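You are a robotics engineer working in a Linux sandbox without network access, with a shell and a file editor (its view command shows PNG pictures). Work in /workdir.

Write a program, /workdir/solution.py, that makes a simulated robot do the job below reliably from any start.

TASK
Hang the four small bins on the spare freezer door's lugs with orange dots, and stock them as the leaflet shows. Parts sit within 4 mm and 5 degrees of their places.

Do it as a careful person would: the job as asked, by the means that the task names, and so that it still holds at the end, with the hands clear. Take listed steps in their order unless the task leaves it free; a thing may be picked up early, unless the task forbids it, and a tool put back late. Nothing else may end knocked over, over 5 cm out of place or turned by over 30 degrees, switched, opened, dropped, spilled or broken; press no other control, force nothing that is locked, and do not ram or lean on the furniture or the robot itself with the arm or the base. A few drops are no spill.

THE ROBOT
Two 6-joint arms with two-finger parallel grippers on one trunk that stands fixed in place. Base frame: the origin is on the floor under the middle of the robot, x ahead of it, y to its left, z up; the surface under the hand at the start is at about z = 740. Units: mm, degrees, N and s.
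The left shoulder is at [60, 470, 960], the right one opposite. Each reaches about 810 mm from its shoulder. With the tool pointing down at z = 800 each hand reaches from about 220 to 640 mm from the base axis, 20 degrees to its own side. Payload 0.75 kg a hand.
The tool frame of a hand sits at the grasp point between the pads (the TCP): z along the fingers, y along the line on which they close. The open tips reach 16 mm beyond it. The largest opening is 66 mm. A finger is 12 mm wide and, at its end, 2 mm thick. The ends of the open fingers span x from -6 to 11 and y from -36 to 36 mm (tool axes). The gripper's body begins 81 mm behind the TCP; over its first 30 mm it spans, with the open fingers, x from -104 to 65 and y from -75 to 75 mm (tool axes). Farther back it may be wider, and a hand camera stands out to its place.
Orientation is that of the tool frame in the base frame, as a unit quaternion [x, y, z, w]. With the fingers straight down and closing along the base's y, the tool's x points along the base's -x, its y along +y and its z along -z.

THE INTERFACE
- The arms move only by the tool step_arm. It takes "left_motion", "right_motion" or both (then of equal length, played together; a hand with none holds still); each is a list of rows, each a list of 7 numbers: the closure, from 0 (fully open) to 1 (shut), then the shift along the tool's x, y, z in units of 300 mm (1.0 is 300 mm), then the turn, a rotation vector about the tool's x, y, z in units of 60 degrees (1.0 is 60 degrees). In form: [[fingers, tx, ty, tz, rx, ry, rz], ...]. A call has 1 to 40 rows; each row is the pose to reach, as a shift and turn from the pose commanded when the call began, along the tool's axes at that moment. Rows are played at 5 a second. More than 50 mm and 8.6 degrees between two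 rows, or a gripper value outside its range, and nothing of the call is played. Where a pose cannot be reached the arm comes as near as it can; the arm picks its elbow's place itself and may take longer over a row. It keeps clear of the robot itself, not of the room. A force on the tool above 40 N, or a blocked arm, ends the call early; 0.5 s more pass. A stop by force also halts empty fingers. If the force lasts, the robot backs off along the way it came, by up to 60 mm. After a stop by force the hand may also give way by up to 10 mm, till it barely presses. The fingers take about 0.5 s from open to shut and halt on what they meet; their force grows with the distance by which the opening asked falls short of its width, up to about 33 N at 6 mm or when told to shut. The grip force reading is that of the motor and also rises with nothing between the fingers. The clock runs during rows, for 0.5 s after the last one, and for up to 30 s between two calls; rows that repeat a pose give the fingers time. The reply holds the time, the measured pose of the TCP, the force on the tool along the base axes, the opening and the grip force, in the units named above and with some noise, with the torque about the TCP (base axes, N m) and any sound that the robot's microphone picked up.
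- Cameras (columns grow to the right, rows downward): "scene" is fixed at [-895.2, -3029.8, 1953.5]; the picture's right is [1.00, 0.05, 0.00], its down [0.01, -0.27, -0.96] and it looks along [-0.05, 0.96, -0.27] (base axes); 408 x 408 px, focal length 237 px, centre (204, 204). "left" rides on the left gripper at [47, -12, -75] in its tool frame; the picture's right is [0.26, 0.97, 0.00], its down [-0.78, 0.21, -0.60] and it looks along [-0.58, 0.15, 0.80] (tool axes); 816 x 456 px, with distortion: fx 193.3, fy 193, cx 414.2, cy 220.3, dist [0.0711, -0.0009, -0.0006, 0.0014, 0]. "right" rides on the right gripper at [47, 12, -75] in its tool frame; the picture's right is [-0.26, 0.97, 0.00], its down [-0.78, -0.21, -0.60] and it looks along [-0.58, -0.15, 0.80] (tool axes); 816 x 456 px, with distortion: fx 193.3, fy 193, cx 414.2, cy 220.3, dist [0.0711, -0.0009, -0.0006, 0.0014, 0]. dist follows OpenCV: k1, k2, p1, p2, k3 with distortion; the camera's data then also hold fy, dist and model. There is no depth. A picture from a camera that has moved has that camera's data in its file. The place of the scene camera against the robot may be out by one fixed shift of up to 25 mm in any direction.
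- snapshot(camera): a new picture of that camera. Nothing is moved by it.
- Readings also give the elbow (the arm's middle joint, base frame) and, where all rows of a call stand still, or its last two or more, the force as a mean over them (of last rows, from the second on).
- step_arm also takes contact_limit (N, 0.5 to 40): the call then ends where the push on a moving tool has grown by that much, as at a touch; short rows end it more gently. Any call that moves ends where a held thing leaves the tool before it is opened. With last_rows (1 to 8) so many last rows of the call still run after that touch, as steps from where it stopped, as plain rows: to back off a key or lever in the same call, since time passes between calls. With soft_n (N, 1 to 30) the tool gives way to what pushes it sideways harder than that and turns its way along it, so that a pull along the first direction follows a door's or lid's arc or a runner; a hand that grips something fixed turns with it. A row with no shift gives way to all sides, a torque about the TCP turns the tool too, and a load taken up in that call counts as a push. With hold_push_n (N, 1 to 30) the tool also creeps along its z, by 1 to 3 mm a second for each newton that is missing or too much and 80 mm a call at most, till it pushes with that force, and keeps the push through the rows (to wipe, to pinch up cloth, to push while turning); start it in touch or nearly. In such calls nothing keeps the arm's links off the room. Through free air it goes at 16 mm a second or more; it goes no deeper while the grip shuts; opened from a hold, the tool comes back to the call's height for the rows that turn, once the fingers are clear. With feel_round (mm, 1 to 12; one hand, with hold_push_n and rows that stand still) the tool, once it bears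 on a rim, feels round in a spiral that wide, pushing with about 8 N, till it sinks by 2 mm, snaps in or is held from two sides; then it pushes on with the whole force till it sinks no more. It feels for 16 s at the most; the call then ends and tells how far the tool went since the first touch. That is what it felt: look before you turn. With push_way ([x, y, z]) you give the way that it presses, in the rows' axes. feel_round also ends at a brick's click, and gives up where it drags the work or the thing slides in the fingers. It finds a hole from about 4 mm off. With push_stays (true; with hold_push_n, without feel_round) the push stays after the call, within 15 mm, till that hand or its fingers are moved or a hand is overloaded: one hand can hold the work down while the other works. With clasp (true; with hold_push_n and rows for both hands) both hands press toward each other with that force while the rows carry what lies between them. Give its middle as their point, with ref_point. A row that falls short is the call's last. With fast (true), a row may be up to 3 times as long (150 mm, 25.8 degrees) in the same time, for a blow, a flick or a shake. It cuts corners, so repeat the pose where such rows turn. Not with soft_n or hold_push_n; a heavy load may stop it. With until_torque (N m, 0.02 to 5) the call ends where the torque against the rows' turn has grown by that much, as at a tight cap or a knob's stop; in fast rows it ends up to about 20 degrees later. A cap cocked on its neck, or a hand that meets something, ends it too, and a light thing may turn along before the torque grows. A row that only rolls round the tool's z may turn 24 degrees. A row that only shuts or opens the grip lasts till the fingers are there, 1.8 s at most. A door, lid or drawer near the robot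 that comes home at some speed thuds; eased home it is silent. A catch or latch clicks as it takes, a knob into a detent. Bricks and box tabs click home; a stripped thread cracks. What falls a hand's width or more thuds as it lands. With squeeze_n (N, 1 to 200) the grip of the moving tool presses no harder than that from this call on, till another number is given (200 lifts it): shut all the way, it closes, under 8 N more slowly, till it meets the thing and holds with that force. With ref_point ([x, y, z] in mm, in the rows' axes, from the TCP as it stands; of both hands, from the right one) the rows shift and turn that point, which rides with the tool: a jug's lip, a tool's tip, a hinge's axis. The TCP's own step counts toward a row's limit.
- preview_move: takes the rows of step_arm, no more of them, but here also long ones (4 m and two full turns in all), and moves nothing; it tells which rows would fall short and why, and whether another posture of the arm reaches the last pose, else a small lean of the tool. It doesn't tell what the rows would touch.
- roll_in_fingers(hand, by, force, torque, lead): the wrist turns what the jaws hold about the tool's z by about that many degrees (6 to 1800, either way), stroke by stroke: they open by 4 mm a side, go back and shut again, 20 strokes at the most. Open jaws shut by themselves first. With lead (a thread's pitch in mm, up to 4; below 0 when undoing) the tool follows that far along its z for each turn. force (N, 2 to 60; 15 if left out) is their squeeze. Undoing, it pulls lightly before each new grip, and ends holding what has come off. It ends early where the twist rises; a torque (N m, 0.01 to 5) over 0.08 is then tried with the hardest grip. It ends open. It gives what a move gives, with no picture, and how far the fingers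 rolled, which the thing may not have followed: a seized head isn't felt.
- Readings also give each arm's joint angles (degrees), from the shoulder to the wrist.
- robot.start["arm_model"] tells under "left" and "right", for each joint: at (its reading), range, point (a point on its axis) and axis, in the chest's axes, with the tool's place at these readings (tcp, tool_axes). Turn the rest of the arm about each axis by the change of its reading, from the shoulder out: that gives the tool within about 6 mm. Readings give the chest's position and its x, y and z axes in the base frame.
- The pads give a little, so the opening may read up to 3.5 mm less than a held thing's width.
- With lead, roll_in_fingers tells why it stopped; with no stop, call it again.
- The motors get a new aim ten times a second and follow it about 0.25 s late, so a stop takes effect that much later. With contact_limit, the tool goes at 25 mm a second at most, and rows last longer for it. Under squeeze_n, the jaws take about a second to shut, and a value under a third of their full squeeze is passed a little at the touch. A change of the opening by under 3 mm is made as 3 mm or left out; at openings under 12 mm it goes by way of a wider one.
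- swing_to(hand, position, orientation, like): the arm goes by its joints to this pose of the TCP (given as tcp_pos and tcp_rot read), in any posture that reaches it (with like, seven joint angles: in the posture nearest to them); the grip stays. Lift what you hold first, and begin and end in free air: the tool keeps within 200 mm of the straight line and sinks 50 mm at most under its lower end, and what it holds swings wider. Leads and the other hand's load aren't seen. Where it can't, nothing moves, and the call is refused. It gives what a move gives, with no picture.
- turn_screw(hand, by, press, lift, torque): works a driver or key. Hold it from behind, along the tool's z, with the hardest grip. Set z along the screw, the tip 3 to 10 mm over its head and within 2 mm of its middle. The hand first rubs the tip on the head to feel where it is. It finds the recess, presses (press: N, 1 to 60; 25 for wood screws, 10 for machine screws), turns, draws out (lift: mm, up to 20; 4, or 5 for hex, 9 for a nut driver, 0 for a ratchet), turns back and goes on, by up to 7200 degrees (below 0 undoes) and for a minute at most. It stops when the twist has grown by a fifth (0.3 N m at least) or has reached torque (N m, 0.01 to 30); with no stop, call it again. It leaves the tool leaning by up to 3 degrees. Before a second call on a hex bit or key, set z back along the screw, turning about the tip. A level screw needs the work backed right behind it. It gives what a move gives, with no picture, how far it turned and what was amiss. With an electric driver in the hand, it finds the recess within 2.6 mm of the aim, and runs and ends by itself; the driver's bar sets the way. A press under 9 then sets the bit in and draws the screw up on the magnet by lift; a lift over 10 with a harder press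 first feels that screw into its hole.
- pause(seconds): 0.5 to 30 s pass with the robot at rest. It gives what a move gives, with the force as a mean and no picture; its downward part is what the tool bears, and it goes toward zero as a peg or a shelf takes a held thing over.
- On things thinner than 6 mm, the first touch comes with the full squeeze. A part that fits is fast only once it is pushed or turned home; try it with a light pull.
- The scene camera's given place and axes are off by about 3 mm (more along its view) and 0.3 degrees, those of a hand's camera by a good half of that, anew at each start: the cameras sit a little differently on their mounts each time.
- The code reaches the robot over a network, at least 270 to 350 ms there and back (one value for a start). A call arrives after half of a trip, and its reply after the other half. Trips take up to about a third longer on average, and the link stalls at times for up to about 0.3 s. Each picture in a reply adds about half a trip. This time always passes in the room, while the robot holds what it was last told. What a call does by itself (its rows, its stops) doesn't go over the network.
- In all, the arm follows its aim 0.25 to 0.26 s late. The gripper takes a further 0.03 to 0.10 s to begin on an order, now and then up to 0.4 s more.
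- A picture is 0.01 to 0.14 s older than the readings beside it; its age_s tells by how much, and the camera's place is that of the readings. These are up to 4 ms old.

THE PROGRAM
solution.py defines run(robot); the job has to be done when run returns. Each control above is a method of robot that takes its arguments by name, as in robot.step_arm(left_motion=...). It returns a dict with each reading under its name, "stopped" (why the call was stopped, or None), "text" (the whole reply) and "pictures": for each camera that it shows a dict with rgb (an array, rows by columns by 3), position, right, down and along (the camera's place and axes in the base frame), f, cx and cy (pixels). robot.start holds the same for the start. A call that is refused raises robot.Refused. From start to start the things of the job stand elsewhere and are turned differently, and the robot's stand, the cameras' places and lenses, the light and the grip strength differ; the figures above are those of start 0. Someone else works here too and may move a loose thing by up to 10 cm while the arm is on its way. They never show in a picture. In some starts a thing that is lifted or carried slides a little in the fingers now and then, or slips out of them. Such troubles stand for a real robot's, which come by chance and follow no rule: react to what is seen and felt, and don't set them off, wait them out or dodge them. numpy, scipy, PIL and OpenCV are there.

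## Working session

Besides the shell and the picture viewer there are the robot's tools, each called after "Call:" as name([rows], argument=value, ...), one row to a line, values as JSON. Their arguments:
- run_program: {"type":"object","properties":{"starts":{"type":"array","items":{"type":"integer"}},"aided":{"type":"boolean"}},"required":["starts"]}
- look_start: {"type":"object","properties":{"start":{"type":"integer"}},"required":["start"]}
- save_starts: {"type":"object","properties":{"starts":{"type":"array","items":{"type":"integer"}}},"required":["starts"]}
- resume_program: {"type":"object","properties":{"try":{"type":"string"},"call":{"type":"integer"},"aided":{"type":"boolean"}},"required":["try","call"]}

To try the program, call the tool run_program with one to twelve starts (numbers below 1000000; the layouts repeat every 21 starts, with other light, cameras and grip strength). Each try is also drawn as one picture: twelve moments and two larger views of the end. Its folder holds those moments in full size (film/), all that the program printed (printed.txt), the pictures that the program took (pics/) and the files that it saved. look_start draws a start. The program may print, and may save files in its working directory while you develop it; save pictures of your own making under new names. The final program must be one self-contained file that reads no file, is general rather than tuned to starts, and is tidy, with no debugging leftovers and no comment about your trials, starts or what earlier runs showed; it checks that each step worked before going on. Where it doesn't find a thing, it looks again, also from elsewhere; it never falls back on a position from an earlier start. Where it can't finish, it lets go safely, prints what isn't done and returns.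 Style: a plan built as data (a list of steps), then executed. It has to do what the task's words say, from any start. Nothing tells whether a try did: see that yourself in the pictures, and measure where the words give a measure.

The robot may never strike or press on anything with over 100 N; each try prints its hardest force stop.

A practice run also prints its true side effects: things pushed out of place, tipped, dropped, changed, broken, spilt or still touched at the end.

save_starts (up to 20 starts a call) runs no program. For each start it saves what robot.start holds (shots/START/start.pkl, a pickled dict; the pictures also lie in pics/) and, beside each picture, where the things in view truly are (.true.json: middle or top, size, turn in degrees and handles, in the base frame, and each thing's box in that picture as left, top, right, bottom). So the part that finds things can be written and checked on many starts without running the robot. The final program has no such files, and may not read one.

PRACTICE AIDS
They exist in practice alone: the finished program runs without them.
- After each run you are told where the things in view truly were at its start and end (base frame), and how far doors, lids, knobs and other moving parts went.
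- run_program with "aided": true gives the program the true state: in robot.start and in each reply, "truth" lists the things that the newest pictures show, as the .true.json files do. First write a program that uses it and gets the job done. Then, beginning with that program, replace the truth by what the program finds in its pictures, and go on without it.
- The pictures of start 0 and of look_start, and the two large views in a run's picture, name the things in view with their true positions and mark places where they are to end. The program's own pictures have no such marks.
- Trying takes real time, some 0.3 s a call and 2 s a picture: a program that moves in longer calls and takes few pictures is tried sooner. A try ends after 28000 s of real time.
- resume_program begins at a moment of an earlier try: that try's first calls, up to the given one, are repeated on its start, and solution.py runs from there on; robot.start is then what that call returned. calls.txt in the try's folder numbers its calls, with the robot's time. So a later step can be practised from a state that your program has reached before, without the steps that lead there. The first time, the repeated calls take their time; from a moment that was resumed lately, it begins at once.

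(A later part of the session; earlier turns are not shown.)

View /workdir/pics/m.png

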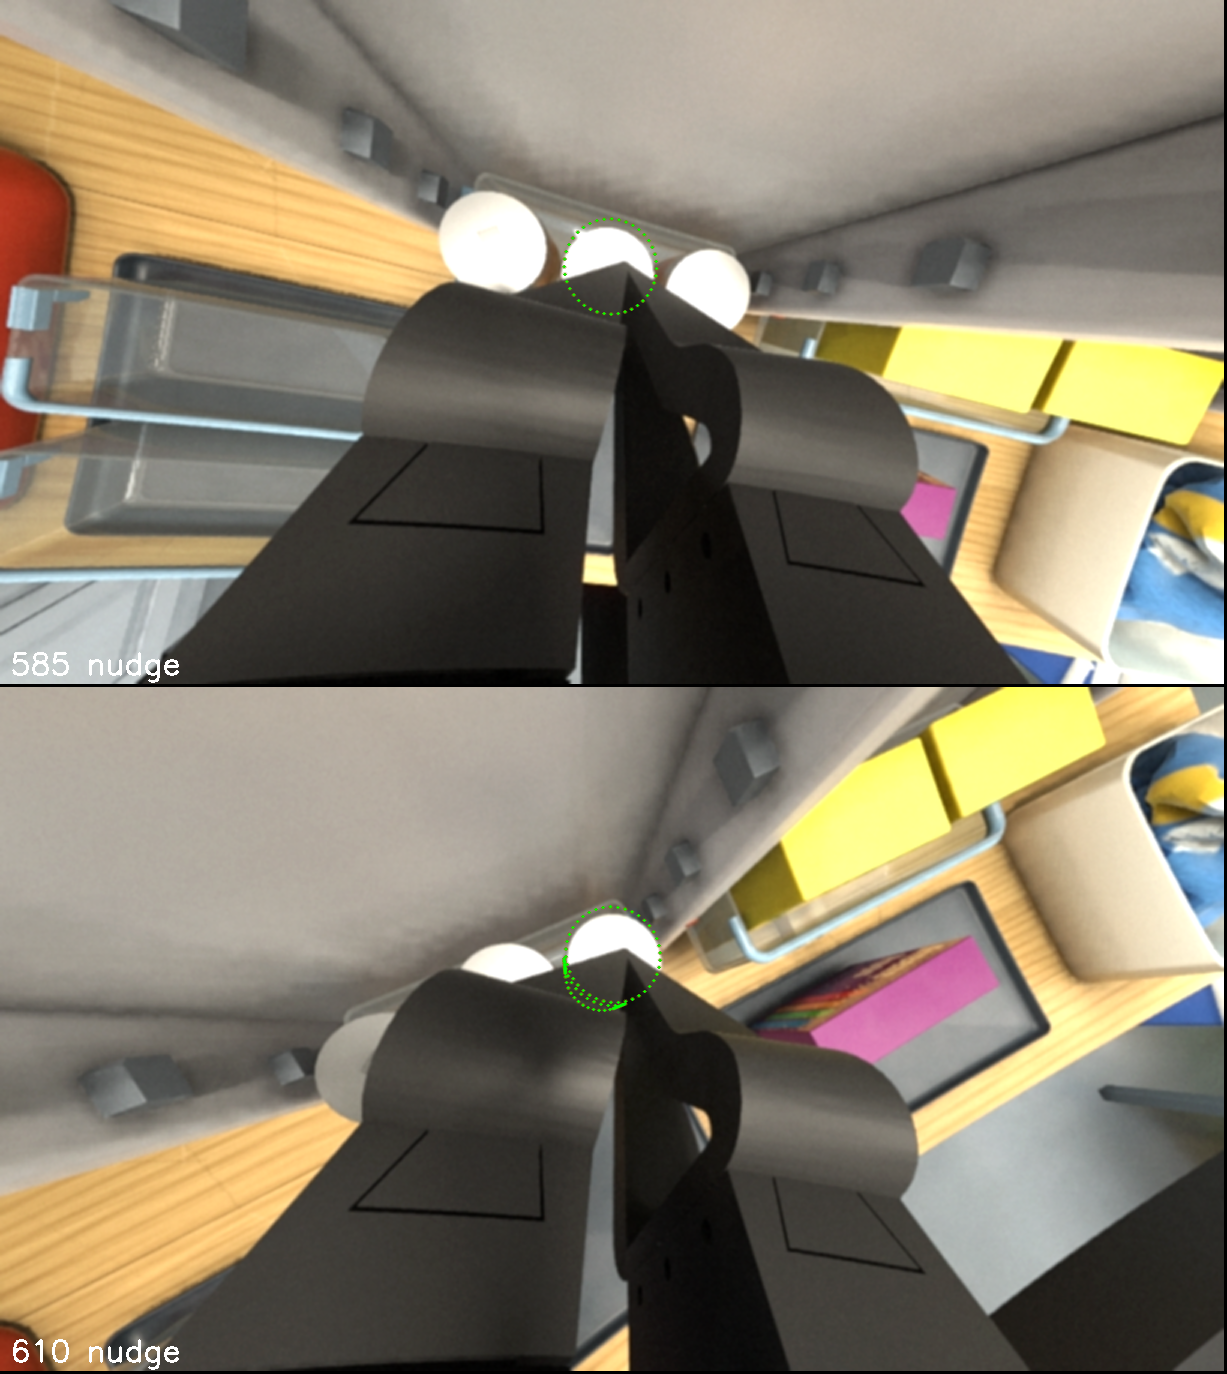

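```bash
cd /workdir; ls; wc -l src/*.py; cat src/g_arm.py
```

```text
dev
pics
runs
shots
solution.py
src
src_v6
src_v7
src_v8
start0
  124 src/a_geo.py
  105 src/b_solid.py
  130 src/c_shape.py
  144 src/d_view.py
  132 src/e_cal.py
  121 src/f_fit.py
  308 src/g_arm.py
  113 src/h_grasp.py
  514 src/i_job.py
 1691 total
from f_fit import *

# ------------------------------------------------------------------ motion

LINK_MASSES = np.array([0.8, 0.8, 0.32, 0.41, 0.12, 0.6])    # kg
LINK_MIDDLES = [(0, 0, 0), (20, 0, 220), (0, 0, 105), (0, 0, 50), (0, 0, 40), (0, 0, 85), (0, 0, 0)]
SAG = np.array([0.17, 0.17, 0.19, 0.9, 0.5, 0])              # degrees for each N m
FRICTION = np.array([0.25, 0, 0.4, 0.2, 0.13, 0.25])         # degrees
LOAD_FRICTION = np.array([0, 0.09, 0, 0, 0, 0])              # degrees for each N m
LEAST_BEND = 24.0                                            # degrees of the elbow that leave reach to spare
AMPLE = 12.0                                                 # mm of room beyond which more is no better
JUMP = np.array([0.2, 0.2, 0.25, 0.4, 0.4, 0.4])             # degrees, the least that a joint moves


def joint_torques(hand, joints, load):
    """The torques (N m) of the arm's weight and of a force on the tool."""
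    frames, forces = chain(hand, joints), np.vstack([np.outer(LINK_MASSES, -9.81 * UP), load])
    middles = np.array([apply(frame, middle) for frame, middle in zip(frames, LINK_MIDDLES)])
    torques = []
    for k, (frame, axis) in enumerate(zip(frames, JOINT_AXES)):
        moment = np.cross(middles[k:] - frame[:3, 3], forces[k:]).sum(axis=0) / 1000
        torques.append(moment @ (frame[:3, 2] * MIRROR[hand] if axis == "z" else frame[:3, 1]))
    return np.array(torques)


def roomy(hand, joints):
    """Whether a posture is far from the joints' limits and has the wrist well before the shoulder."""
    frames = chain(hand, joints)
    ahead = (frames[4][:3, 3] - SHOULDER[hand]) @ frames[0][:3, 0]
    return joint_room(joints) > 3 and joints[2] > 35 and ahead > 110


def joint_line(a, b, step):
    count = max(1, int(np.ceil(np.abs(b - a).max() / step)))
    return a + np.linspace(0, 1, count + 1)[1:, None] * (b - a)


class Arm:
    """One arm, driven so that its true tool, not its command, gets where it is sent."""

    def __init__(self, robot, hand):
        self.robot, self.hand = robot, hand
        self.note(robot.start)
        self.calibration = Calibration(hand, self.read_tool, robot.start["pictures"][hand])
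        self.closure, self.command = 0.0, None
        self.bias, self.drag = np.zeros(6), np.zeros(6)    # learnt changes to sag and friction
        self.held, self.hold = None, None    # the thing in the hand, and its pose in the tool's frame
        self.load = np.zeros(3)    # the force (N) on the hand
        self.grasp, self.trail = None, []    # the last grasp, and the postures since it was in free air

    def note(self, reply):
        self.read_tool = shift(reply[f"{self.hand}_tcp_pos"])
        self.read_tool[:3, :3] = Rotation.from_quat(reply[f"{self.hand}_tcp_rot"]).as_matrix()
        self.joints = inverse(self.hand, self.read_tool)
        if np.isnan(self.joints).any():
            self.joints = np.delete(reply[f"{self.hand}_joint angles"], 2)
        self.opening = reply[f"{self.hand}_grip_width"]

    @property
    def tool(self):
        return self.calibration.tool(self.joints)

    def look(self):
        picture = self.robot.snapshot(camera=self.hand)["pictures"][self.hand]
        view = View(picture, self.calibration, self.opening)
        self.joints = view.joints
        return view

    def lead(self, joints, way):
        """The command that brings the joints here against sag and friction, moving the given way."""
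        torques = joint_torques(self.hand, joints, self.load)
        friction = FRICTION + LOAD_FRICTION * abs(torques) + self.drag
        return joints + way * friction - SAG * torques + self.bias

    def take_over(self):
        """Make the commanded pose a known one."""
        command = self.lead(self.joints, 0)
        pose = forward(self.hand, command)
        self.note(self.robot.swing_to(
            hand=self.hand, position=pose[:3, 3].tolist(), like=np.insert(command, 2, 0).tolist(),
            orientation=Rotation.from_matrix(pose[:3, :3]).as_quat().tolist()))
        self.command = command

    def send(self, commands, **options):
        """Play commanded joint angles, one set to a row."""
        for first in range(0, len(commands), 40):
            part = commands[first:first + 40]
            steps = inv(forward(self.hand, self.command)) @ forward(self.hand, np.array(part))
            rows = [[self.closure] + (untwist(step) / np.repeat([300, 60], 3)).tolist() for step in steps]
            reply = self.robot.step_arm(**{f"{self.hand}_motion": rows}, **options)
            self.note(reply)
            self.command = part[-1]
            astray = abs(np.delete(reply[f"{self.hand}_joint angles"], 2) - self.command).max() > 12
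            if reply["stopped"] or astray:
                self.command = None
                raise Trouble(f"the {self.hand} arm was stopped: {reply['stopped'] or 'it left its path'}")

    def follow(self, path, speed, free=True):
        """Follow a path of joint angles at so many mm a row; in free air, learn what it fell short."""
        if self.command is None:
            self.take_over()
        last, way, commands = self.joints, np.zeros(6), [self.command]
        for joints in path:
            way = np.clip(way + (joints - last) / 0.1, -1, 1)
            commands += list(joint_line(commands[-1], self.lead(joints, way), 0.5))
            last = joints
        tools = forward(self.hand, np.array(commands))
        steps = np.array([untwist(step) for step in inv(tools[:-1]) @ tools[1:]])
        lengths = np.max([norm(steps[:, :3], axis=1), 5.5 * norm(steps[:, 3:], axis=1),
                          5 * abs(np.diff(commands, axis=0)).max(axis=1)], axis=0)
        reached = np.r_[0, np.cumsum(lengths + 1e-6)]
        count = int(reached[-1] / speed) + (4 if reached[-1] > 3 * speed else 2)
        rates = np.minimum(np.minimum(np.arange(count), np.arange(count)[::-1]) + 1, 3)
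        marks = np.cumsum(rates) / rates.sum() * reached[-1]
        rows = np.transpose([np.interp(marks, reached, angles) for angles in np.transpose(commands)])
        self.send(list(rows) + [rows[-1]] * 2 + [self.lead(last, 0)])
        if free:
            short = np.clip(last - self.joints, -0.6, 0.6)
            self.bias = np.clip(self.bias + 0.5 * short * abs(way), -0.9, 0.9)
            self.drag = np.clip(self.drag + 0.15 * short * way, -0.5 * FRICTION - 0.1, 0.5)

    def bear(self, load):
        """Stay in place against a force."""
        self.load = load
        self.follow([self.joints], 4, free=False)

    def draw(self, move, press, pull):
        """Press the fingertips down, and draw them along against a pull until they have made the move."""
        aimed = shift(move) @ self.tool
        goal = apply(aimed, TIPS)
        self.bear(press * UP)
        for count in range(9):
            left = (goal - apply(self.tool, TIPS)) * [1, 1, 0]
            print('      left',left,(goal - apply(self.tool, TIPS))[2].round(1))
            if left @ unit(move) < 0.6:
                break
            aimed = shift(bool(count) * left) @ aimed
            self.load = press * UP - pull * unit(left)
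            self.glide(aimed, speed=2, free=False)
        self.bear(0 * UP)

    def line(self, start, goal, step=8.0):
        """Joint angles along a straight way of the tool; None if it leaves the arm's range."""
        move = untwist(inv(start) @ goal)
        count = int(max(norm(move[:3]), 4 * norm(move[3:])) / step) + 1
        path = self.calibration.joints(start @ np.array([twist(move * k / count) for k in range(count + 1)]))
        reached = joint_room(path) > -5
        if reached[-1] and abs(np.diff(path[reached], axis=0)).max(initial=0) < 3 * step:
            return path[1:][reached[1:]]
        return None

    def glide(self, *goals, speed=10.0, free=True):
        """Go straight from goal to goal."""
        lines = [self.line(start, goal) for start, goal in zip((self.tool,) + goals, goals)]
        if any(line is None for line in lines):
            raise Trouble(f"the {self.hand} arm cannot go straight to its goal")
        self.trail += [self.joints] + list(np.vstack(lines))[:-1]
        self.follow(np.vstack(lines), speed, free)

    def withdraw(self, goal, speed):
        """Go straight to a goal from which there is no need to back out."""
        try:
            self.glide(goal, speed=speed)
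        finally:
            self.trail = []

    def retrace(self):
        """Back out along the way by which the hand has glided in."""
        trail, self.trail = self.trail, []
        if trail:
            self.follow(trail[::-1], 8, free=False)

    def settle(self, goal, point=(0, 0, 0), tolerance=1.0, heights=0.3, tries=6):
        """Bring a point of the tool to its goal. Joints move in jumps, so as few as can be are moved."""
        weights = np.array([1, 1, heights, 0.5, 0.5, 0.5])    # for each mm along x, y, z and each degree

        def miss(joints):
            tool = self.calibration.tool(joints)
            return weights * np.r_[apply(tool, point) - apply(goal, point), untwist(inv(goal) @ tool)[3:]]

        def correction(chosen):
            step = np.zeros(6)
            step[list(chosen)] = np.linalg.lstsq(rates[:, chosen], -now, rcond=0.01)[0]
            too_fine = np.maximum(JUMP - abs(step), 0)[list(chosen)] * norm(rates[:, chosen], axis=0)
            return np.sum((now + rates @ step) ** 2) + np.sum(0.2 + too_fine ** 2), list(step)

        for _ in range(tries):
            now = miss(self.joints)
            if norm(now) < tolerance:
                break
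            if norm(now) > 25:
                raise Trouble(f"the {self.hand} arm is far from its goal")
            rates = np.transpose([miss(self.joints + step) - now for step in np.eye(6)])
            _, step = min(correction(chosen) for count in range(1, 7)
                          for chosen in itertools.combinations(range(6), count))
            self.follow([self.joints + step], 10)
        return norm(miss(self.joints))

    def grip(self, opening, squeeze=200, rows=3):
        """Set the fingers to an opening, or shut them on a thing."""
        if self.command is None:
            self.take_over()
        self.closure = 1 - opening / FULL_OPENING
        self.send([self.command] * rows, squeeze_n=squeeze)

    def grips(self, shape):
        """Whether the shut fingers stand as far apart as the shape holds them."""
        return shape.width[0] < self.opening < shape.width[1]

    def clearance(self, path, solids, skin, far=60.0):
        """Least distance of the forearm, and of points that ride with the tool, from the solids."""
        frames = self.calibration.frames(np.atleast_2d(path))
        far = least_gap(apply(frames[3], FOREARM_SKIN), solids, far)
        return least_gap(apply(frames[6], skin), solids, far)

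    def easiest(self, runs, costs, solids, opening, least):
        """Value and index of the best of several runs of tool poses, each with its tightest first.

        The value is the room (mm) that the hand has, less the cost and less for joints near their limits.
        """
        paths = self.calibration.joints(runs)
        limits = np.fmin(joint_room(paths), paths[..., 2] - LEAST_BEND).min(axis=1)
        costs = costs + 0.04 * np.maximum(14 - limits, 0) ** 2
        best, skin = (-np.inf, None), hand_skin(opening)
        for k in np.argsort(costs):
            needed = max(least, best[0] + costs[k])
            if (limits[k] >= 0 and needed < AMPLE
                    and least_gap(apply(runs[k, 0], skin), solids, needed + 0.1) > needed):
                room = self.clearance(paths[k], solids, skin, AMPLE)
                if room > least:
                    best = max(best, (room - 1.5 * max(4 - room, 0) - costs[k], k), key=lambda pair: pair[0])
        return best

    def skin(self):
        """Points on the hand and on what it holds, in the tool's frame."""
        load = [apply(self.hold, self.held.shape.skin)] if self.held else []
        return np.vstack([hand_skin(self.opening)] + load)

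    def rise(self, solids, heights=range(0, 121, 15)):
        """Go straight up until the hand, with what it holds, is well clear of the solids."""
        best, tool, skin = (-np.inf, None), self.tool, self.skin()
        for height in heights:
            path = self.line(tool, shift(0, 0, height) @ tool)
            room = -np.inf if path is None else self.clearance(path[-1], solids, skin, 24)
            if room < best[0] - 3:
                break
            if room > best[0] + 2:
                best = (room, path if height else None)
        if best[1] is not None:
            self.follow(best[1], 12)

    def vias(self, start, goal):
        """Postures above, behind and beside the direct way between two postures."""
        for share, back, aside, up in itertools.product(
                (0, 0.33, 0.67, 1), (0, 45, 100, 170), (0, -80, 80), (0, 50, 110, 180)):
            direct = start + share * (goal - start)
            joints = self.calibration.joints(shift(-back, aside, up) @ self.calibration.tool(direct))
            if joint_room(joints) > -99 and (back or up):
                yield np.r_[joints[:3], direct[3:]]
                if not aside and abs(joints - direct).max() < 50:
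                    yield joints

    def route(self, goal, solids, margin):
        """The shortest path of joint angles to the goal that keeps off the solids, or None."""
        start, skin = self.joints, self.skin()
        ends = [self.clearance(joints, solids, skin) - 2 for joints in (start, goal)]

        def is_open(a, b):
            path = joint_line(a, b, 1.5)
            needed = np.min([np.full(len(path), margin)] + [
                gap + margin / 45 * abs(path - end).max(axis=1) for gap, end in zip(ends, (start, goal))], axis=0)
            needed = 2 * (needed // 2)
            return all(self.clearance(path[needed == gap], solids, skin, gap + 1) > gap for gap in np.unique(needed))

        if is_open(start, goal):
            return joint_line(start, goal, 4)
        nodes = np.array([start, goal] + [via for via in self.vias(start, goal) if roomy(self.hand, via)
                                          and self.clearance(via, solids, skin, margin + 6) > margin + 5])
        lengths = norm((nodes[:, None] - nodes) * [1, 1, 1, 0.5, 0.5, 0.3], axis=2) + 3
        lengths[0, 1], checked = np.inf, set()
        for _ in range(150):
            _, before = dijkstra(lengths, indices=0, return_predecessors=True)
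            stops = [1]
            while stops[0] > 0:
                stops.insert(0, before[stops[0]])
            if stops[0] < 0:
                return None
            for a, b in zip(stops, stops[1:]):
                if (a, b) not in checked and not is_open(nodes[a], nodes[b]):
                    near = [norm(nodes - nodes[end], axis=1) < (12 if end > 1 else 1) for end in (a, b)]
                    lengths[np.ix_(*near)] += 25
                    lengths[a, b] = np.inf
                    break
                checked.add((a, b))
            else:
                return np.vstack([joint_line(nodes[a], nodes[b], 4) for a, b in zip(stops, stops[1:])])

    def travel(self, goal, solids):
        """Go to a pose round the solids; the tighter the way, the slower."""
        joints = self.calibration.joints(goal)
        if joint_room(joints) < -5:
            raise Trouble(f"the {self.hand} arm cannot reach its goal")
        self.trail = []
        for margin in 24, 14, 8:
            path = self.route(joints, solids, margin)
            if path is not None:
                return self.follow(path, margin if self.held else 1.3 * margin)
        raise Trouble(f"the {self.hand} arm finds no free way")
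```

```bash
cd /workdir; cat src/h_grasp.py
```

```text
from g_arm import *

# ------------------------------------------------------------------ grasps

# The tool's pose on a thing as it is taken and once it is lifted, the openings to come and to go with,
# and how much room (mm) another grasp may have more before it is preferred.
Grasp = collections.namedtuple("Grasp", "pose lifted coming going cost")
# The poses through which a thing goes, where it comes to rest when let go, and the cost of that way.
Way = collections.namedtuple("Way", "poses rest cost")

BACK_OFF = shift(0, 0, -50)
LEAVING = np.array([shift(0, 0, -12), shift(0, 0, -25), BACK_OFF])
BIN_DEPTH = 1.5       # of a hung bin's origin in the door
HOOK_HEIGHT = 44.0    # of the lugs' middle over a hung bin's underside
FLOOR = 5.0           # of the goods over that underside
RAISED = 21.5         # from where it hangs, a bin's hooks pass between the lugs
DROOP = 1.0           # degrees by which a bin hangs from its one wall
MOST_COCK = 15        # degrees between a pack and the fingers that a shallow grip keeps
RIM = (-35.9, 53.5)   # the inner side and the top of the front rim, from the middle of a bin's floor
LEAN = 2.0            # mm by which a can's middle comes forward on a bin's sloping floor
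SKID = 0.17           # mm that a pack skids inward as it stands up, for each degree


def bin_grasps():
    """By a side wall, between the hook and the front rim. The flatter the hand, the less room is spared."""
    for side, pitch, roll in itertools.product((1, -1), (35, 40, 45, 50, 52.5, 55, 57.5, 60, 65), (0, 180)):
        back, front = np.interp(pitch, (40, 55), (-0.5, 4)), np.interp(pitch, (40, 55), (-30, -37))
        tool = aim((0, side * 86.8, 80), 0, pitch, roll)
        tool = shift(back - apply(tool, FINGER[0].corners)[:, 0].max(), 0, 0) @ tool
        while FINGER[0].gap(apply(inv(tool), (front, 0, 60)) * [1, 0, 1] + [0, 6, 0]) > 1:
            tool = shift(0, 0, -0.25) @ tool
        drooped = shift(tool[:3, 3]) @ turn("x", -DROOP * side) @ shift(-tool[:3, 3]) @ tool
        yield Grasp(tool, drooped, 24, 12.5, 0.15 * (pitch - 35) + 0.3 * max(pitch - 50, 0) + 2 * (roll == 0))


def can_grasps():
    """Near the top: only the thin ends of the fingers fit between the cans in a bin."""
    for height, pitch, roll in itertools.product((76, 85, 93), range(0, 75, 5), (0, 180)):
        tool = aim((0, 0, height), 0, pitch, roll) @ shift(-3.5, 0, -9)
        yield Grasp(tool, tool, FULL_OPENING, 56, 0.02 * pitch + 1.5 * (roll > 0) + 0.012 * (height - 76) ** 2)


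def pack_grip(shape, cock, bite, lean, offset, roll):
    """Tool pose and width across a pack's thin side, cocked by so many degrees, the far pad biting so deep.

    A cocked hand leans back from the pack, which the arms need to reach the door. The shallower
    the bite, the more of that lean the grip keeps.
    """
    depth, _, height = shape.size
    turned = turn("y", 180 - cock) @ turn("x", lean) @ turn("z", roll)
    lowest = min(apply(turned, [(-2, 0, 16), (9, 0, 16)]), key=lambda corner: corner[2])
    below = depth * np.tan(np.radians(cock)) + bite
    across = turn("y", -cock)[:3, 0]
    width = across @ [depth, 0, below]
    return shift([-depth / 2, offset, height - below] + across * width / 2 - lowest) @ turned, width


def pack_grasps(shape, bites, offsets=(0,), step=5):
    leans = np.arange(-60, 61, step)
    for (cock, bite), lean, offset, roll in itertools.product(bites, leans, offsets, (90, -90)):
        tool, width = pack_grip(shape, cock, bite, lean, offset, roll)
        lifted, _ = pack_grip(shape, min(cock, MOST_COCK), bite, lean, offset, roll)
        yield Grasp(tool, lifted, min(width + 20, FULL_OPENING), shape.size[0] + 16,
                    0.02 * abs(lean) + 0.12 * abs(offset) + 30 / bite - 1)


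CARRYING = {BIN: list(bin_grasps()), CAN: list(can_grasps()),
            CARTON: list(pack_grasps(CARTON, [(16, 6.5)], (-10, -5, 0, 5, 10), 2.5)),
            BOX: list(pack_grasps(BOX, [(9, 11), (13, 8.5), (16, 6.5)], step=2.5))}
PASSING = {**CARRYING, **{shape: list(pack_grasps(shape, [(0, 28), (0, 15)], step=10)) for shape in (CARTON, BOX)}}
UNHOOKING = {BIN: [grasp._replace(coming=grasp.going) for grasp in CARRYING[BIN]]}


def twins(shape, pose):
    """The poses at which a shape looks as it does at this one."""
    return pose @ turn("z", np.arange(0, 360, shape.symmetry or 5))


def ways_in(shape, place):
    """Ways into a place on the door. A pack goes in tilted and stands up when it is let go."""
    if shape is BIN:
        stations = ((-50, RAISED), (-24, RAISED), (0, RAISED), (0, 0))
        return [Way([place @ shift(x, 0, z) for x, z in stations], place, 0)]
    if shape is CAN:
        stations = ((-60, 104), (0, 104), (0, 62), (0, 0))
        return [Way([place @ shift(x + LEAN, 0, z) @ twin for x, z in stations], place, 0)
                for twin in twins(CAN, np.eye(4))]
    ways, half = [], shape.size[0] / 2
    for tilt in (0, 4, 8, *range(10, 23)):
        edge = max(-half - SKID * tilt, RIM[0] + RIM[1] * np.tan(np.radians(tilt)))
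        excess = edge + half + SKID * tilt
        stations = ((RIM[0] - 33, RIM[1] + 18, tilt + 6), (RIM[0] + 12, RIM[1] + 11, tilt + 6), (edge, 0, tilt))
        ways.append(Way([place @ shift(x, 0, z) @ turn("y", -angle) @ shift(half, 0, 0) for x, z, angle in stations],
                        place @ shift(excess, 0, 0),
                        0.15 * tilt + 0.5 * max(tilt - 13, 0) + excess * min(1.5 * excess, 4)))
    return ways


def ways_down(shape, pose):
    return [Way([twin @ shift(0, 0, 30), twin], twin, 0) for twin in twins(shape, pose)]


def touches(toward):
    """Tool poses at which the shut fingertips reach the origin from one side, and their costs."""
    tools, costs = [], []
    rolls = (180,) if toward[2] else (0, 90, 180, -90)    # only the pads' ends hold on a top
    for heading, pitch, roll in itertools.product(range(-50, 51, 10), range(20, 75, 5), rolls):
        tool = aim((0, 0, 0), heading, pitch, roll)
        tip = max(apply(tool, hand_skin(0)), key=lambda point: point @ toward)
        if tip @ tool[:3, 2] > 15:
            tools.append(shift(-tip) @ tool)
            costs.append(0.05 * pitch + 1.5 * (roll != 180))
    return np.array(tools), np.array(costs)
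```

```bash
cd /workdir; sed -n 1,420p src/i_job.py
```

```text
from h_grasp import *

# --------------------------------------------------------------------- job

# Tool poses (x, y, z, heading, pitch, roll) that show the door's dots from many sides, and the table.
DOOR_LOOKS = {
    "left": [(380, 310, 970, 10, 25, 5), (390, 260, 1090, -55, 45, -85), (430, 240, 1110, -55, 30, -80),
             (450, 290, 990, -70, 30, -70), (440, 30, 1010, 5, 20, 50), (350, 30, 1040, -20, 20, 5),
             (300, 110, 1010, 0, 40, -15), (370, 120, 1090, 5, 70, 85), (500, 110, 960, 10, 60, 20)],
    "right": [(380, -120, 1030, 20, 30, 15), (320, -70, 980, -10, 25, -5), (400, 0, 1090, 25, 40, 35),
              (360, 100, 1080, 45, 40, 15), (460, -20, 1010, 45, 40, -25), (430, 10, 1090, 50, 30, 70),
              (400, -60, 1080, 55, 20, 60), (440, -120, 1030, 85, 25, 80), (420, -200, 1000, 60, 55, 90)]}
TABLE_LOOKS = {
    "left": [(330, 170, 1000, -20, 20, 0), (420, 370, 990, -45, 30, -10), (320, 390, 990, -20, 20, 0)],
    "right": [(310, -30, 960, 20, 30, 0), (440, -150, 970, 55, 30, 20), (370, -170, 1040, 40, 20, 30),
              (280, -170, 1000, 40, 30, 15)]}
SIDESTEPS = [(0, 0, 0), (-20, 90, 30), (-20, -90, 30)]    # of all looks, while something is not found
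PARKED = {"left": aim((300, 470, 1130), 0, 0), "right": aim((300, -470, 1130), 0, 0)}
FURNITURE = [block((330, 1000), (-900, 900), (690, TABLE + 14)), block((-200, 200), (-600, 600), (600, 850))]
UNSEEN = [block((590, 800), (-200, 450), (700, 1240)), block((300, 900), (-900, 1000), (700, TABLE + 135))]

# How far a thing may be from where it is thought to be: mm along and degrees about its own axes.
ON_TABLE = (6, 6, 0.7, 0.01, 0.01, 6)
ON_DOOR = (6, 5, 2, 0.7, 1.5, 5)
AT_FINGERS = (2, 2, 0.7, 0.3, 0.3, 2)
IN_HAND = {BIN: (1.5, 0.3, 1.2, 0.8, 4, 0.7), CAN: (2, 0.5, 3, 2, 5, 2),
           CARTON: (0.8, 1.5, 2, 3, 4, 1), BOX: (0.8, 1.5, 2, 3, 4, 1)}
ALLOWED = 4.0     # mm and degrees that a thing may be off its place
TOLERANCE = 2.4   # mm across the floor from which on goods are nudged nearer
PRESS = 8.0       # N beyond a thing's weight under which a fingertip drags it along
TRIES = 8

Move = collections.namedtuple("Move", "value arm thing pose grasp")
NO_MOVE = Move(-np.inf, None, None, None, None)
DETOUR = {BIN: 8.5, CAN: 5, CARTON: 4, BOX: 4}    # mm of room that setting it down on the way must gain


class Job:
    """What is known of the table and the door, and the skills that change them."""

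    def __init__(self, robot, plan):
        self.wanted = collections.Counter(step.shape for step in plan)
        self.troubles = (Trouble, robot.Refused)
        self.arms = [Arm(robot, hand) for hand in ("left", "right")]
        self.door, self.levels, self.things = None, None, []
        self.span, self.grounds = (np.inf, -np.inf), []
        self.sure = False    # whether all things are where they are thought to be

    # ---- the room

    def screens(self, but=None):
        """The solids that may hide a thing."""
        return ([solid.moved(self.door) for solid in DOOR_BODY]
                + [solid for thing in self.things if thing is not but and thing.shape is not BIN
                   for solid in thing.solids])

    def obstacles(self, arm, but=None):
        """The solids to keep off. Beyond the span of the job's things, clutter is assumed."""
        if not self.things:
            return FURNITURE + UNSEEN
        clutter = [block((330, 1000), ys, (TABLE, TABLE + height)) for margin, height in ((17, 78), (45, 135))
                   for ys in ((-900, self.span[0] - margin), (self.span[1] + margin, 1000))]
        return (FURNITURE + clutter + [solid.moved(self.door) for solid in DOOR_BODY + DOOR_PARTS]
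                + [solid for thing in self.things if thing not in (but, arm.held) for solid in thing.solids])

    def leave(self, arm, goal):
        """Take an empty hand to a pose high over the table."""
        solids = self.obstacles(arm)
        if arm.tool[2, 3] < TABLE + 180:
            arm.rise(solids + UNSEEN[1:])
        arm.travel(goal, solids)

    def take_turn(self, arm=None):
        """Park the arms but this one."""
        for other in self.arms:
            if other is not arm and norm(other.tool[:3, 3] - PARKED[other.hand][:3, 3]) > 40:
                self.leave(other, PARKED[other.hand])

    def tour(self, arm, looks, sidestep):
        """Pictures from those of the looks that are free."""
        self.take_turn(arm)
        arm.grip(0)
        views = []
        for look in looks:
            goal = aim(np.add(look[:3], sidestep), *look[3:])
            joints = arm.calibration.joints(goal)
            if joint_room(joints) > 0 and arm.clearance(joints, self.obstacles(arm), arm.skin()) > 12:
                self.leave(arm, goal)
                views.append(arm.look())
        return views

    def calibrate(self, arm):
        """Find the door, calibrate an arm on it, and return the pictures taken."""
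        views = []
        for sidestep in SIDESTEPS:
            views += self.tour(arm, DOOR_LOOKS[arm.hand] + TABLE_LOOKS[arm.hand], sidestep)
            with contextlib.suppress(Trouble):
                self.door, self.levels = arm.calibration.settle(views, self.door)
                return views
        raise Trouble(f"the {arm.hand} camera does not find the door's orange dots")

    def survey(self):
        self.find([view for arm in self.arms for view in self.calibrate(arm)])
        if not self.sure:
            self.review()
        self.note_grounds()

    def note_grounds(self):
        """Take the ground under and between the bins, and that of the goods, to be flat: its outline and height."""
        for shapes in [BIN], [CAN, CARTON, BOX]:
            things = [thing for thing in self.things if thing.shape in shapes]
            height = np.median([thing.pose[2, 3] for thing in things] or TABLE)
            points = [apply(thing.pose, thing.shape.skin) * [1, 1, 0] + z * UP
                      for thing in things if abs(thing.pose[2, 3] - height) < 2 for z in (TABLE - 9, TABLE + 120)]
            self.grounds += [(Solid(np.vstack(points)), height)] if points else []

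    def find(self, views):
        """Find the loose things anew in the pictures."""
        before, self.things = self.things, [thing for thing in self.things if thing.step]
        for shape, count in (self.wanted - collections.Counter(thing.shape for thing in self.things)).items():
            poses = [thing.pose for thing in before if thing.shape is shape and not thing.step]
            poses = [pose for pose in poses if pose[2, 3] < TABLE + 8]
            poses += guesses(shape, views, self.screens(), count + 5)
            fits = [Fit(shape, pose, best_views(views, apply(pose, shape.coat[:, :3]), self.screens()),
                        (8, 8, 3, 0.01, 0.01, 8), self.screens()) for pose in poses]
            for fit in sorted(fits, key=lambda fit: -fit.edges * fit.colour):
                others = [solid for thing in self.things for solid in thing.solids]
                inner = apply(fit.pose, shape.skin - 1.5 * unit(shape.skin - shape.middle[:3, 3]))
                if count and fit.edges > 0.6 and least_gap(inner, others) > -0.7:
                    self.things.append(Thing(shape, fit.pose))
                    count -= 1
        for thing in self.things:
            ys = apply(thing.pose, thing.shape.skin)[:, 1]
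            self.span = min(self.span[0], ys.min()), max(self.span[1], ys.max())
        self.sure = len(self.things) == self.wanted.total()

    def review(self):
        """Look over the table again, from more and more places until all things are found."""
        views = []
        for sidestep in SIDESTEPS:
            views += [view for arm in self.arms for view in self.tour(arm, TABLE_LOOKS[arm.hand], sidestep)]
            self.find(views)
            if self.sure:
                return
        self.sure = True

    def measure(self, arm, thing, spread, view=None, least=0.45):
        """Look at a thing from where the arm is, note its pose, and return how far that has changed."""
        view, shape, pivot = view or arm.look(), thing.shape, None
        if thing is arm.held:
            thing.pose, shape = view.tool @ arm.hold, shape.gripped
            pivot = thing.pose @ shift(apply(inv(arm.hold), PADS))
        spread = np.multiply(spread, [1] * 5 + [bool(shape.symmetry) or 0.01])
        fit = Fit(shape, thing.pose, [view], spread, self.screens(thing), pivot)
        if fit.edges < 0.6 or shape.apart(thing.pose, fit.pose) > 3:
            wider = Fit(shape, thing.pose, [view], 2.5 * spread, self.screens(thing), pivot)
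            fit = wider if wider.edges > fit.edges + 0.06 else fit
        if fit.edges < least:
            raise Trouble(f"the {shape.name} is not where it should be")
        change, thing.pose = shape.apart(thing.pose, fit.pose), fit.pose
        if thing is arm.held:
            arm.hold = inv(view.tool) @ fit.pose
        return change

    # ---- choosing

    def best_way(self, arm, solids, hold, opening, ways):
        """The value of the roomiest way for a thing held so, and that way."""
        tools = np.array([way.poses[::-1] for way in ways]) @ inv(hold)
        value, index = arm.easiest(np.concatenate([tools, tools[:, :1] @ LEAVING], axis=1),
                                   np.array([way.cost for way in ways]), solids, opening, -3 if arm.held else 0)
        return value, None if index is None else ways[index]

    def endings(self, thing, grasps, ways):
        """The arms and grasps with which a thing can go one of the ways, best first."""
        found = []
        for arm in self.arms:
            solids = self.obstacles(arm, thing)
            for grasp in grasps[thing.shape]:
                value, way = self.best_way(arm, solids, inv(grasp.lifted), grasp.going, ways)
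                if way:
                    found.append((value - grasp.cost, arm, grasp, way))
        return sorted(found, key=lambda ending: -ending[0])

    def best_move(self, thing, poses, endings, worth=-np.inf):
        """The best move, if it beats that worth, that takes a thing from one of the poses to one of the endings."""
        best, poses = NO_MOVE, np.vstack([twins(thing.shape, pose) for pose in poses])
        solids = {arm: self.obstacles(arm, thing) for arm in self.arms}
        lift, least = (0, -0.5) if thing.step else (25, 2.5)
        for value, arm, grasp, way in endings:
            if value <= worth:
                break
            tools = poses @ grasp.pose
            swing = abs(arm.calibration.joints(tools) - arm.calibration.joints(way.poses[0] @ grasp.pose))
            ease, index = arm.easiest(np.stack([tools, tools @ BACK_OFF, shift(0, 0, lift) @ tools], axis=1),
                                      0.012 * np.nansum(swing, axis=1), solids[arm], grasp.coming, least)
            if value + 0.8 * (ease - AMPLE) > worth:
                worth = value + 0.8 * (ease - AMPLE)
                best = Move(worth, arm, thing, poses[index], grasp)
        return best

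    def staging_poses(self, thing):
        """Free poses on the flat ground that things have stood on."""
        others = [solid for other in self.things if other is not thing for solid in other.solids]
        turns = turn("z", (0, -20, 20, -40, -60) if thing.shape.symmetry else (0,))
        poses = []
        for ground, height in self.grounds:
            xs, ys, _ = map(np.arange, ground.corners.min(axis=0), ground.corners.max(axis=0), (14, 24, 1))
            poses += [pose for x, y in itertools.product(xs, ys) for pose in shift(x, y, height) @ turns
                      if ground.gap(apply(pose, thing.shape.skin)).max() < 3
                      and least_gap(apply(pose, thing.shape.skin), others, 13) > 12]
        return poses

    def choose(self, things, ways):
        """A move of one of the things toward its place, and the ways for that move.

        A thing that is awkward to take straight there is first set down where it is easier to take.
        """
        endings = self.endings(things[0], CARRYING, ways)
        best = max((self.best_move(thing, [thing.pose], endings) for thing in things), key=lambda move: move.value)
        worth, chosen, detour = best.value, ways, DETOUR[things[0].shape]
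        for thing in things if endings and worth < endings[0][0] - detour else ():
            poses = self.staging_poses(thing)
            for _ in range(4):
                later = self.best_move(thing, poses, endings, worth + detour) if poses else NO_MOVE
                if later is NO_MOVE:
                    break
                down = ways_down(thing.shape, later.pose)
                move = self.best_move(thing, [thing.pose], self.endings(thing, PASSING, down), worth)
                both = min(later.value - detour, move.value) - 0.1 * (AMPLE - move.value)
                if both > worth:
                    best, worth, chosen = move, both, down
                poses = [pose for pose in poses if thing.shape.apart(pose, later.pose) > 50]
        if best is NO_MOVE:
            raise Trouble(f"no arm can bring a {things[0].shape.name} to its place")
        return best, chosen

    # ---- handling

    def pick(self, move, lift):
        arm, thing, grasp = move.arm, move.thing, move.grasp
        self.take_turn(arm)
        thing.pose, arm.grasp = move.pose, grasp
        arm.grip(grasp.coming)
        arm.travel(thing.pose @ grasp.pose @ BACK_OFF, self.obstacles(arm))
        if self.measure(arm, thing, ON_DOOR if thing.step else ON_TABLE) > 8:
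            raise Trouble(f"the {thing.shape.name} has moved")
        arm.settle(thing.pose @ grasp.pose @ BACK_OFF, tolerance=2)
        arm.glide(thing.pose @ grasp.pose)
        if thing.shape is not BIN:
            with contextlib.suppress(Trouble):
                self.measure(arm, thing, AT_FINGERS)
        arm.settle(thing.pose @ grasp.pose, heights=0.7)
        arm.grip(0, thing.shape.squeeze, rows=7)
        if not arm.grips(thing.shape):
            raise Trouble(f"the fingers missed the {thing.shape.name}")
        if thing.shape is BIN:
            self.measure(arm, thing, AT_FINGERS)
        arm.held, arm.hold = thing, inv(arm.tool) @ thing.pose @ grasp.pose @ inv(grasp.lifted)
        if not thing.step:
            thing.home = thing.pose
        arm.load = -thing.shape.weight * UP
        arm.withdraw(shift(0, 0, lift) @ arm.tool, 6)
        self.measure(arm, thing, IN_HAND[thing.shape])

    def way_for(self, arm, ways):
        """The best of the ways for the thing as it now sits in the hand."""
        _, way = self.best_way(arm, self.obstacles(arm), arm.hold, arm.grasp.going, ways)
        if not way:
            raise Trouble(f"the {arm.held.shape.name} sits badly in the fingers")
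        return way

    def carry(self, arm, ways):
        """Bring the held thing to the start of a way, and return that way."""
        arm.rise(self.obstacles(arm))
        for _ in range(3):
            way = self.way_for(arm, ways)
            arm.travel(way.poses[0] @ inv(arm.hold), self.obstacles(arm))
            if self.measure(arm, arm.held, IN_HAND[arm.held.shape]) < 3:
                return way
        raise Trouble(f"the {arm.held.shape.name} keeps sliding in the fingers")

    def steer(self, arm, pose, tolerance=1.0, speed=8):
        """Bring the held thing to a pose."""
        goal = pose @ inv(arm.hold)
        arm.glide(goal, speed=speed)
        arm.settle(goal, arm.hold[:3, 3], tolerance)

    def set_down(self, arm, way):
        for pose in way.poses[1:-1] + [shift(0, 0, 6) @ way.poses[-1]]:
            self.steer(arm, pose, 1.5)
        if arm.held.step:
            self.measure(arm, arm.held, IN_HAND[arm.held.shape])
        self.steer(arm, way.poses[-1], 0.9, speed=4)
        self.let_go(arm, way.rest)

    def hang(self, arm, place):
        """Lead the bin in by the corner that is held, feel for the rib, push it home and lower it."""
        side = np.sign(inv(arm.hold)[1, 3])

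        def pose(near, far, across=0.0, height=RAISED):
            yaw = np.degrees(np.arctan2(side * (far - near), 176))
            return place @ shift((near + far) / 2 + 36, side * across, height) @ turn("z", yaw) @ shift(-36, 0, 0)

        def push(*poses):
            arm.glide(*(pose @ inv(arm.hold) for pose in poses), speed=5, free=False)
            if (inv(poses[-1]) @ arm.tool @ arm.hold)[0, 3] < -8:
                raise Trouble("the bin catches on the door")

        self.steer(arm, pose(-39, -50, -3))
        push(pose(-26, -38, -3), pose(-26, -38, 3))
        push(pose(-20, -20, 2))
        push(pose(-5, -5))
        self.measure(arm, arm.held, IN_HAND[BIN])
        self.steer(arm, pose(-3, -3))
        push(pose(1.5, 2.5))
        push(pose(1.5, 2.5, 0, -2))
        self.let_go(arm, place)

    def let_go(self, arm, rest):
        thing = arm.held
        arm.bear(0 * UP)
        arm.grip(arm.grasp.going, rows=5)
        arm.held, thing.pose = None, rest
        arm.withdraw(arm.tool @ BACK_OFF, 8)
        view = arm.look()
        self.measure(arm, thing, ON_DOOR if thing.step else ON_TABLE, view)
        for other in self.things:
            if other is not thing and other.shape is thing.shape and norm(other.pose[:3, 3] - rest[:3, 3]) < 100:
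                with contextlib.suppress(Trouble):
                    self.measure(arm, other, AT_FINGERS, view, least=0.7)

    def clear_hands(self):
        """Back out of a trouble, and put what is held down on the table."""
        for arm in self.arms:
            if arm.held:
                arm.grip(0, arm.held.shape.squeeze, rows=7)
                arm.held.step = None
                arm.held = arm.held if arm.grips(arm.held.shape) else None
            arm.load = (-arm.held.shape.weight if arm.held else 0) * UP
            if arm.trail and not arm.held and arm.grasp:
                arm.grip(arm.grasp.going)
            arm.retrace()
            if arm.held:
                thing = arm.held
                arm.rise(self.obstacles(arm))
                with contextlib.suppress(Trouble):
                    self.measure(arm, thing, IN_HAND[thing.shape])
                way = self.way_for(arm, [
                    way._replace(cost=0.01 * norm(pose[:3, 3] - thing.pose[:3, 3]) + 5 * (pose is thing.home))
                    for pose in [thing.home] + self.staging_poses(thing) for way in ways_down(thing.shape, pose)])
                arm.travel(way.poses[0] @ inv(arm.hold), self.obstacles(arm))
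                self.set_down(arm, way)

    # ---- the steps

    def place_of(self, step):
        column = DOT_SIDES[step.column].mean()
        height = LUG_HEIGHTS[self.levels[step.column][step.level]] - HOOK_HEIGHT
        place = self.door @ shift(BIN_DEPTH, column, height)
        if step.shape is BIN:
            return place
        holder = min((thing.pose for thing in self.things if thing.shape is BIN),
                     key=lambda pose: norm(pose[:3, 3] - place[:3, 3]))
        return place @ shift(0, step.across + np.clip(0.6 * (inv(place) @ holder)[1, 3], -1.5, 1.5), FLOOR)

    def bring(self, step):
        """Take a loose thing to the step's place, or nearer to it."""
        place = self.place_of(step)
        ways = ways_in(step.shape, place)
        loose = [thing for thing in self.things if thing.shape is step.shape and not thing.step]
        if not loose:
            raise Trouble(f"no loose {step.shape.name} is in sight")
        move, chosen = self.choose(loose, ways)
        self.pick(move, 25)
        way = self.carry(move.arm, chosen)
        move.thing.step = step if chosen is ways else None
        if move.thing.step and step.shape is BIN:
            self.hang(move.arm, place)
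        else:
            self.set_down(move.arm, way)

    def miss(self, thing):
        """The level shift that would bring a thing's middle to its place."""
        return ((self.place_of(thing.step) - thing.pose) @ thing.shape.middle)[:3, 3] * [1, 1, 0]

    def reach_for(self, thing, spot, toward):
        """Bring shut fingertips to a spot on a thing, given from its base; return the arm and its pose at the touch."""
        def touch(gap):
            return shift(thing.pose[:3, 3] + spot * [1, 1, 0] + spot[2] * thing.pose[:3, 2] - gap * toward)

        tools, costs = touches(toward)
        runs = np.stack([touch(9) @ tools, touch(9) @ tools @ BACK_OFF], axis=1)
        ends = shift(1.5 * self.miss(thing)) @ touch(0) @ tools
        _, index, arm = max(((*arm.easiest(runs, costs + 20 * (joint_room(arm.calibration.joints(ends)) < 8),
                                           self.obstacles(arm), 0, 5), arm) for arm in self.arms),
                            key=lambda choice: choice[0])
        if index is None:
            raise Trouble(f"no fingertip reaches the {thing.shape.name}")
        self.take_turn(arm)
        arm.grasp = None
        arm.grip(0)
        arm.travel(runs[index, 1], self.obstacles(arm))
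        self.measure(arm, thing, ON_DOOR)
        arm.glide(touch(6) @ tools[index])
        arm.settle(touch(6) @ tools[index], PADS, 1.5)
        return arm, touch(0) @ tools[index]

    def nudge(self, thing):
        """Move goods that stand off their place: inward by a push from before, else by a fingertip pressed on top."""
        way, (depth, _, height) = unit(self.miss(thing)), thing.shape.size
        if way[0] > 0.7:
            toward = way if thing.shape is CAN else thing.pose[:3, 0] * np.sign(thing.pose[0, 0])
            arm, goal = self.reach_for(thing, (RIM[1] + 20) * UP - depth / 2 * toward, toward)
            for _ in range(5):
                if self.miss(thing) @ way > 1:
                    goal = shift(0.7 * self.miss(thing)) @ goal
                    arm.glide(goal, speed=3, free=False)
                    self.measure(arm, thing, AT_FINGERS)
        else:
```

```bash
cd /workdir; sed -n '421,$p' src/i_job.py
```

```text
            toward = -UP
            arm, goal = self.reach_for(thing, height * UP - 12 * way, toward)
            if self.miss(thing) @ way > 1.5:
                arm.glide(shift(toward) @ goal, speed=4, free=False)
                press = PRESS + thing.shape.weight
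                arm.draw(self.miss(thing), press, 0.2 * (press + thing.shape.weight))
        arm.glide(shift(-10 * toward) @ arm.tool, speed=4)
        arm.withdraw(arm.tool @ BACK_OFF, 10)
        self.measure(arm, thing, ON_DOOR)

    def rehang(self, thing):
        """Lift a bin that hangs badly off its lugs and hang it again, unless it is stocked."""
        place = self.place_of(thing.step)
        if any(other is not thing and norm(other.pose[:3, 3] - place[:3, 3]) < 80 for other in self.things):
            return False
        move = self.best_move(thing, [thing.pose], self.endings(thing, UNHOOKING, [Way([place], place, 0)]))
        if move is not NO_MOVE:
            self.pick(move, RAISED + place[2, 3] - thing.pose[2, 3])
            self.hang(move.arm, place)
        return move is not NO_MOVE

    def error(self, step):
        """How far the step's thing was seen from its place, in mm or degrees; and that thing."""
        for thing in self.things:
            if thing.step is step:
                place = self.place_of(step)
                if step.shape is BIN:    # the ribs leave it no play to speak of
                    place = place @ shift(0, np.clip((inv(place) @ thing.pose)[1, 3], -4, 4), 0)
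                return step.shape.apart(thing.pose, place), thing
        return np.inf, None

    def perform(self, step):
        """Work on a step until a look shows that it is done."""
        for _ in range(TRIES):
            try:
                if not self.sure:
                    self.clear_hands()
                    self.review()
                error, thing = self.error(step)
                if not thing:
                    self.bring(step)
                elif step.shape is BIN:
                    if error < ALLOWED or not self.rehang(thing):
                        break
                elif norm(self.miss(thing)) > TOLERANCE:
                    self.nudge(thing)
                else:
                    break
            except self.troubles as trouble:
                print(f"To {step.words}: {trouble}.")
                self.sure = False
        if self.error(step)[0] > ALLOWED + 2:
            raise Trouble(f"could not {step.words}")

    def finish(self):
        """Leave both hands empty, open and clear."""
        with contextlib.suppress(*self.troubles):
            self.clear_hands()
        for arm in self.arms:
            if not arm.held:
                with contextlib.suppress(*self.troubles):
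                    self.leave(arm, PARKED[arm.hand])
                    arm.grip(FULL_OPENING)


LEFT, RIGHT = LOWER, UPPER = 0, 1
Step = collections.namedtuple("Step", "words shape column level across")
PLAN = [
    Step("hang the lower left bin", BIN, LEFT, LOWER, 0),
    Step("hang the lower right bin", BIN, RIGHT, LOWER, 0),
    Step("stand the left can in the lower left bin", CAN, LEFT, LOWER, 56.5),
    Step("stand the middle can in the lower left bin", CAN, LEFT, LOWER, 0),
    Step("stand the right can in the lower left bin", CAN, LEFT, LOWER, -56.5),
    Step("stand the left carton in the lower right bin", CARTON, RIGHT, LOWER, 42),
    Step("stand the right carton in the lower right bin", CARTON, RIGHT, LOWER, -42),
    Step("hang the upper left bin", BIN, LEFT, UPPER, 0),
    Step("hang the upper right bin", BIN, RIGHT, UPPER, 0),
    Step("stand the box in the upper left bin", BOX, LEFT, UPPER, 0),
]


def run(robot):
    job = Job(robot, PLAN)
    try:
        job.survey()
        for count, step in enumerate(PLAN):
            job.perform(step)
            for earlier in PLAN[:count]:
                job.perform(earlier)
    except job.troubles as trouble:
        print(f"Giving up: {trouble}.")
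    job.finish()
    undone = [step.words for step in PLAN if job.error(step)[0] > ALLOWED]
    print("Not done: " + "; ".join(undone) + "." if undone else "All bins are hung and stocked.")
```

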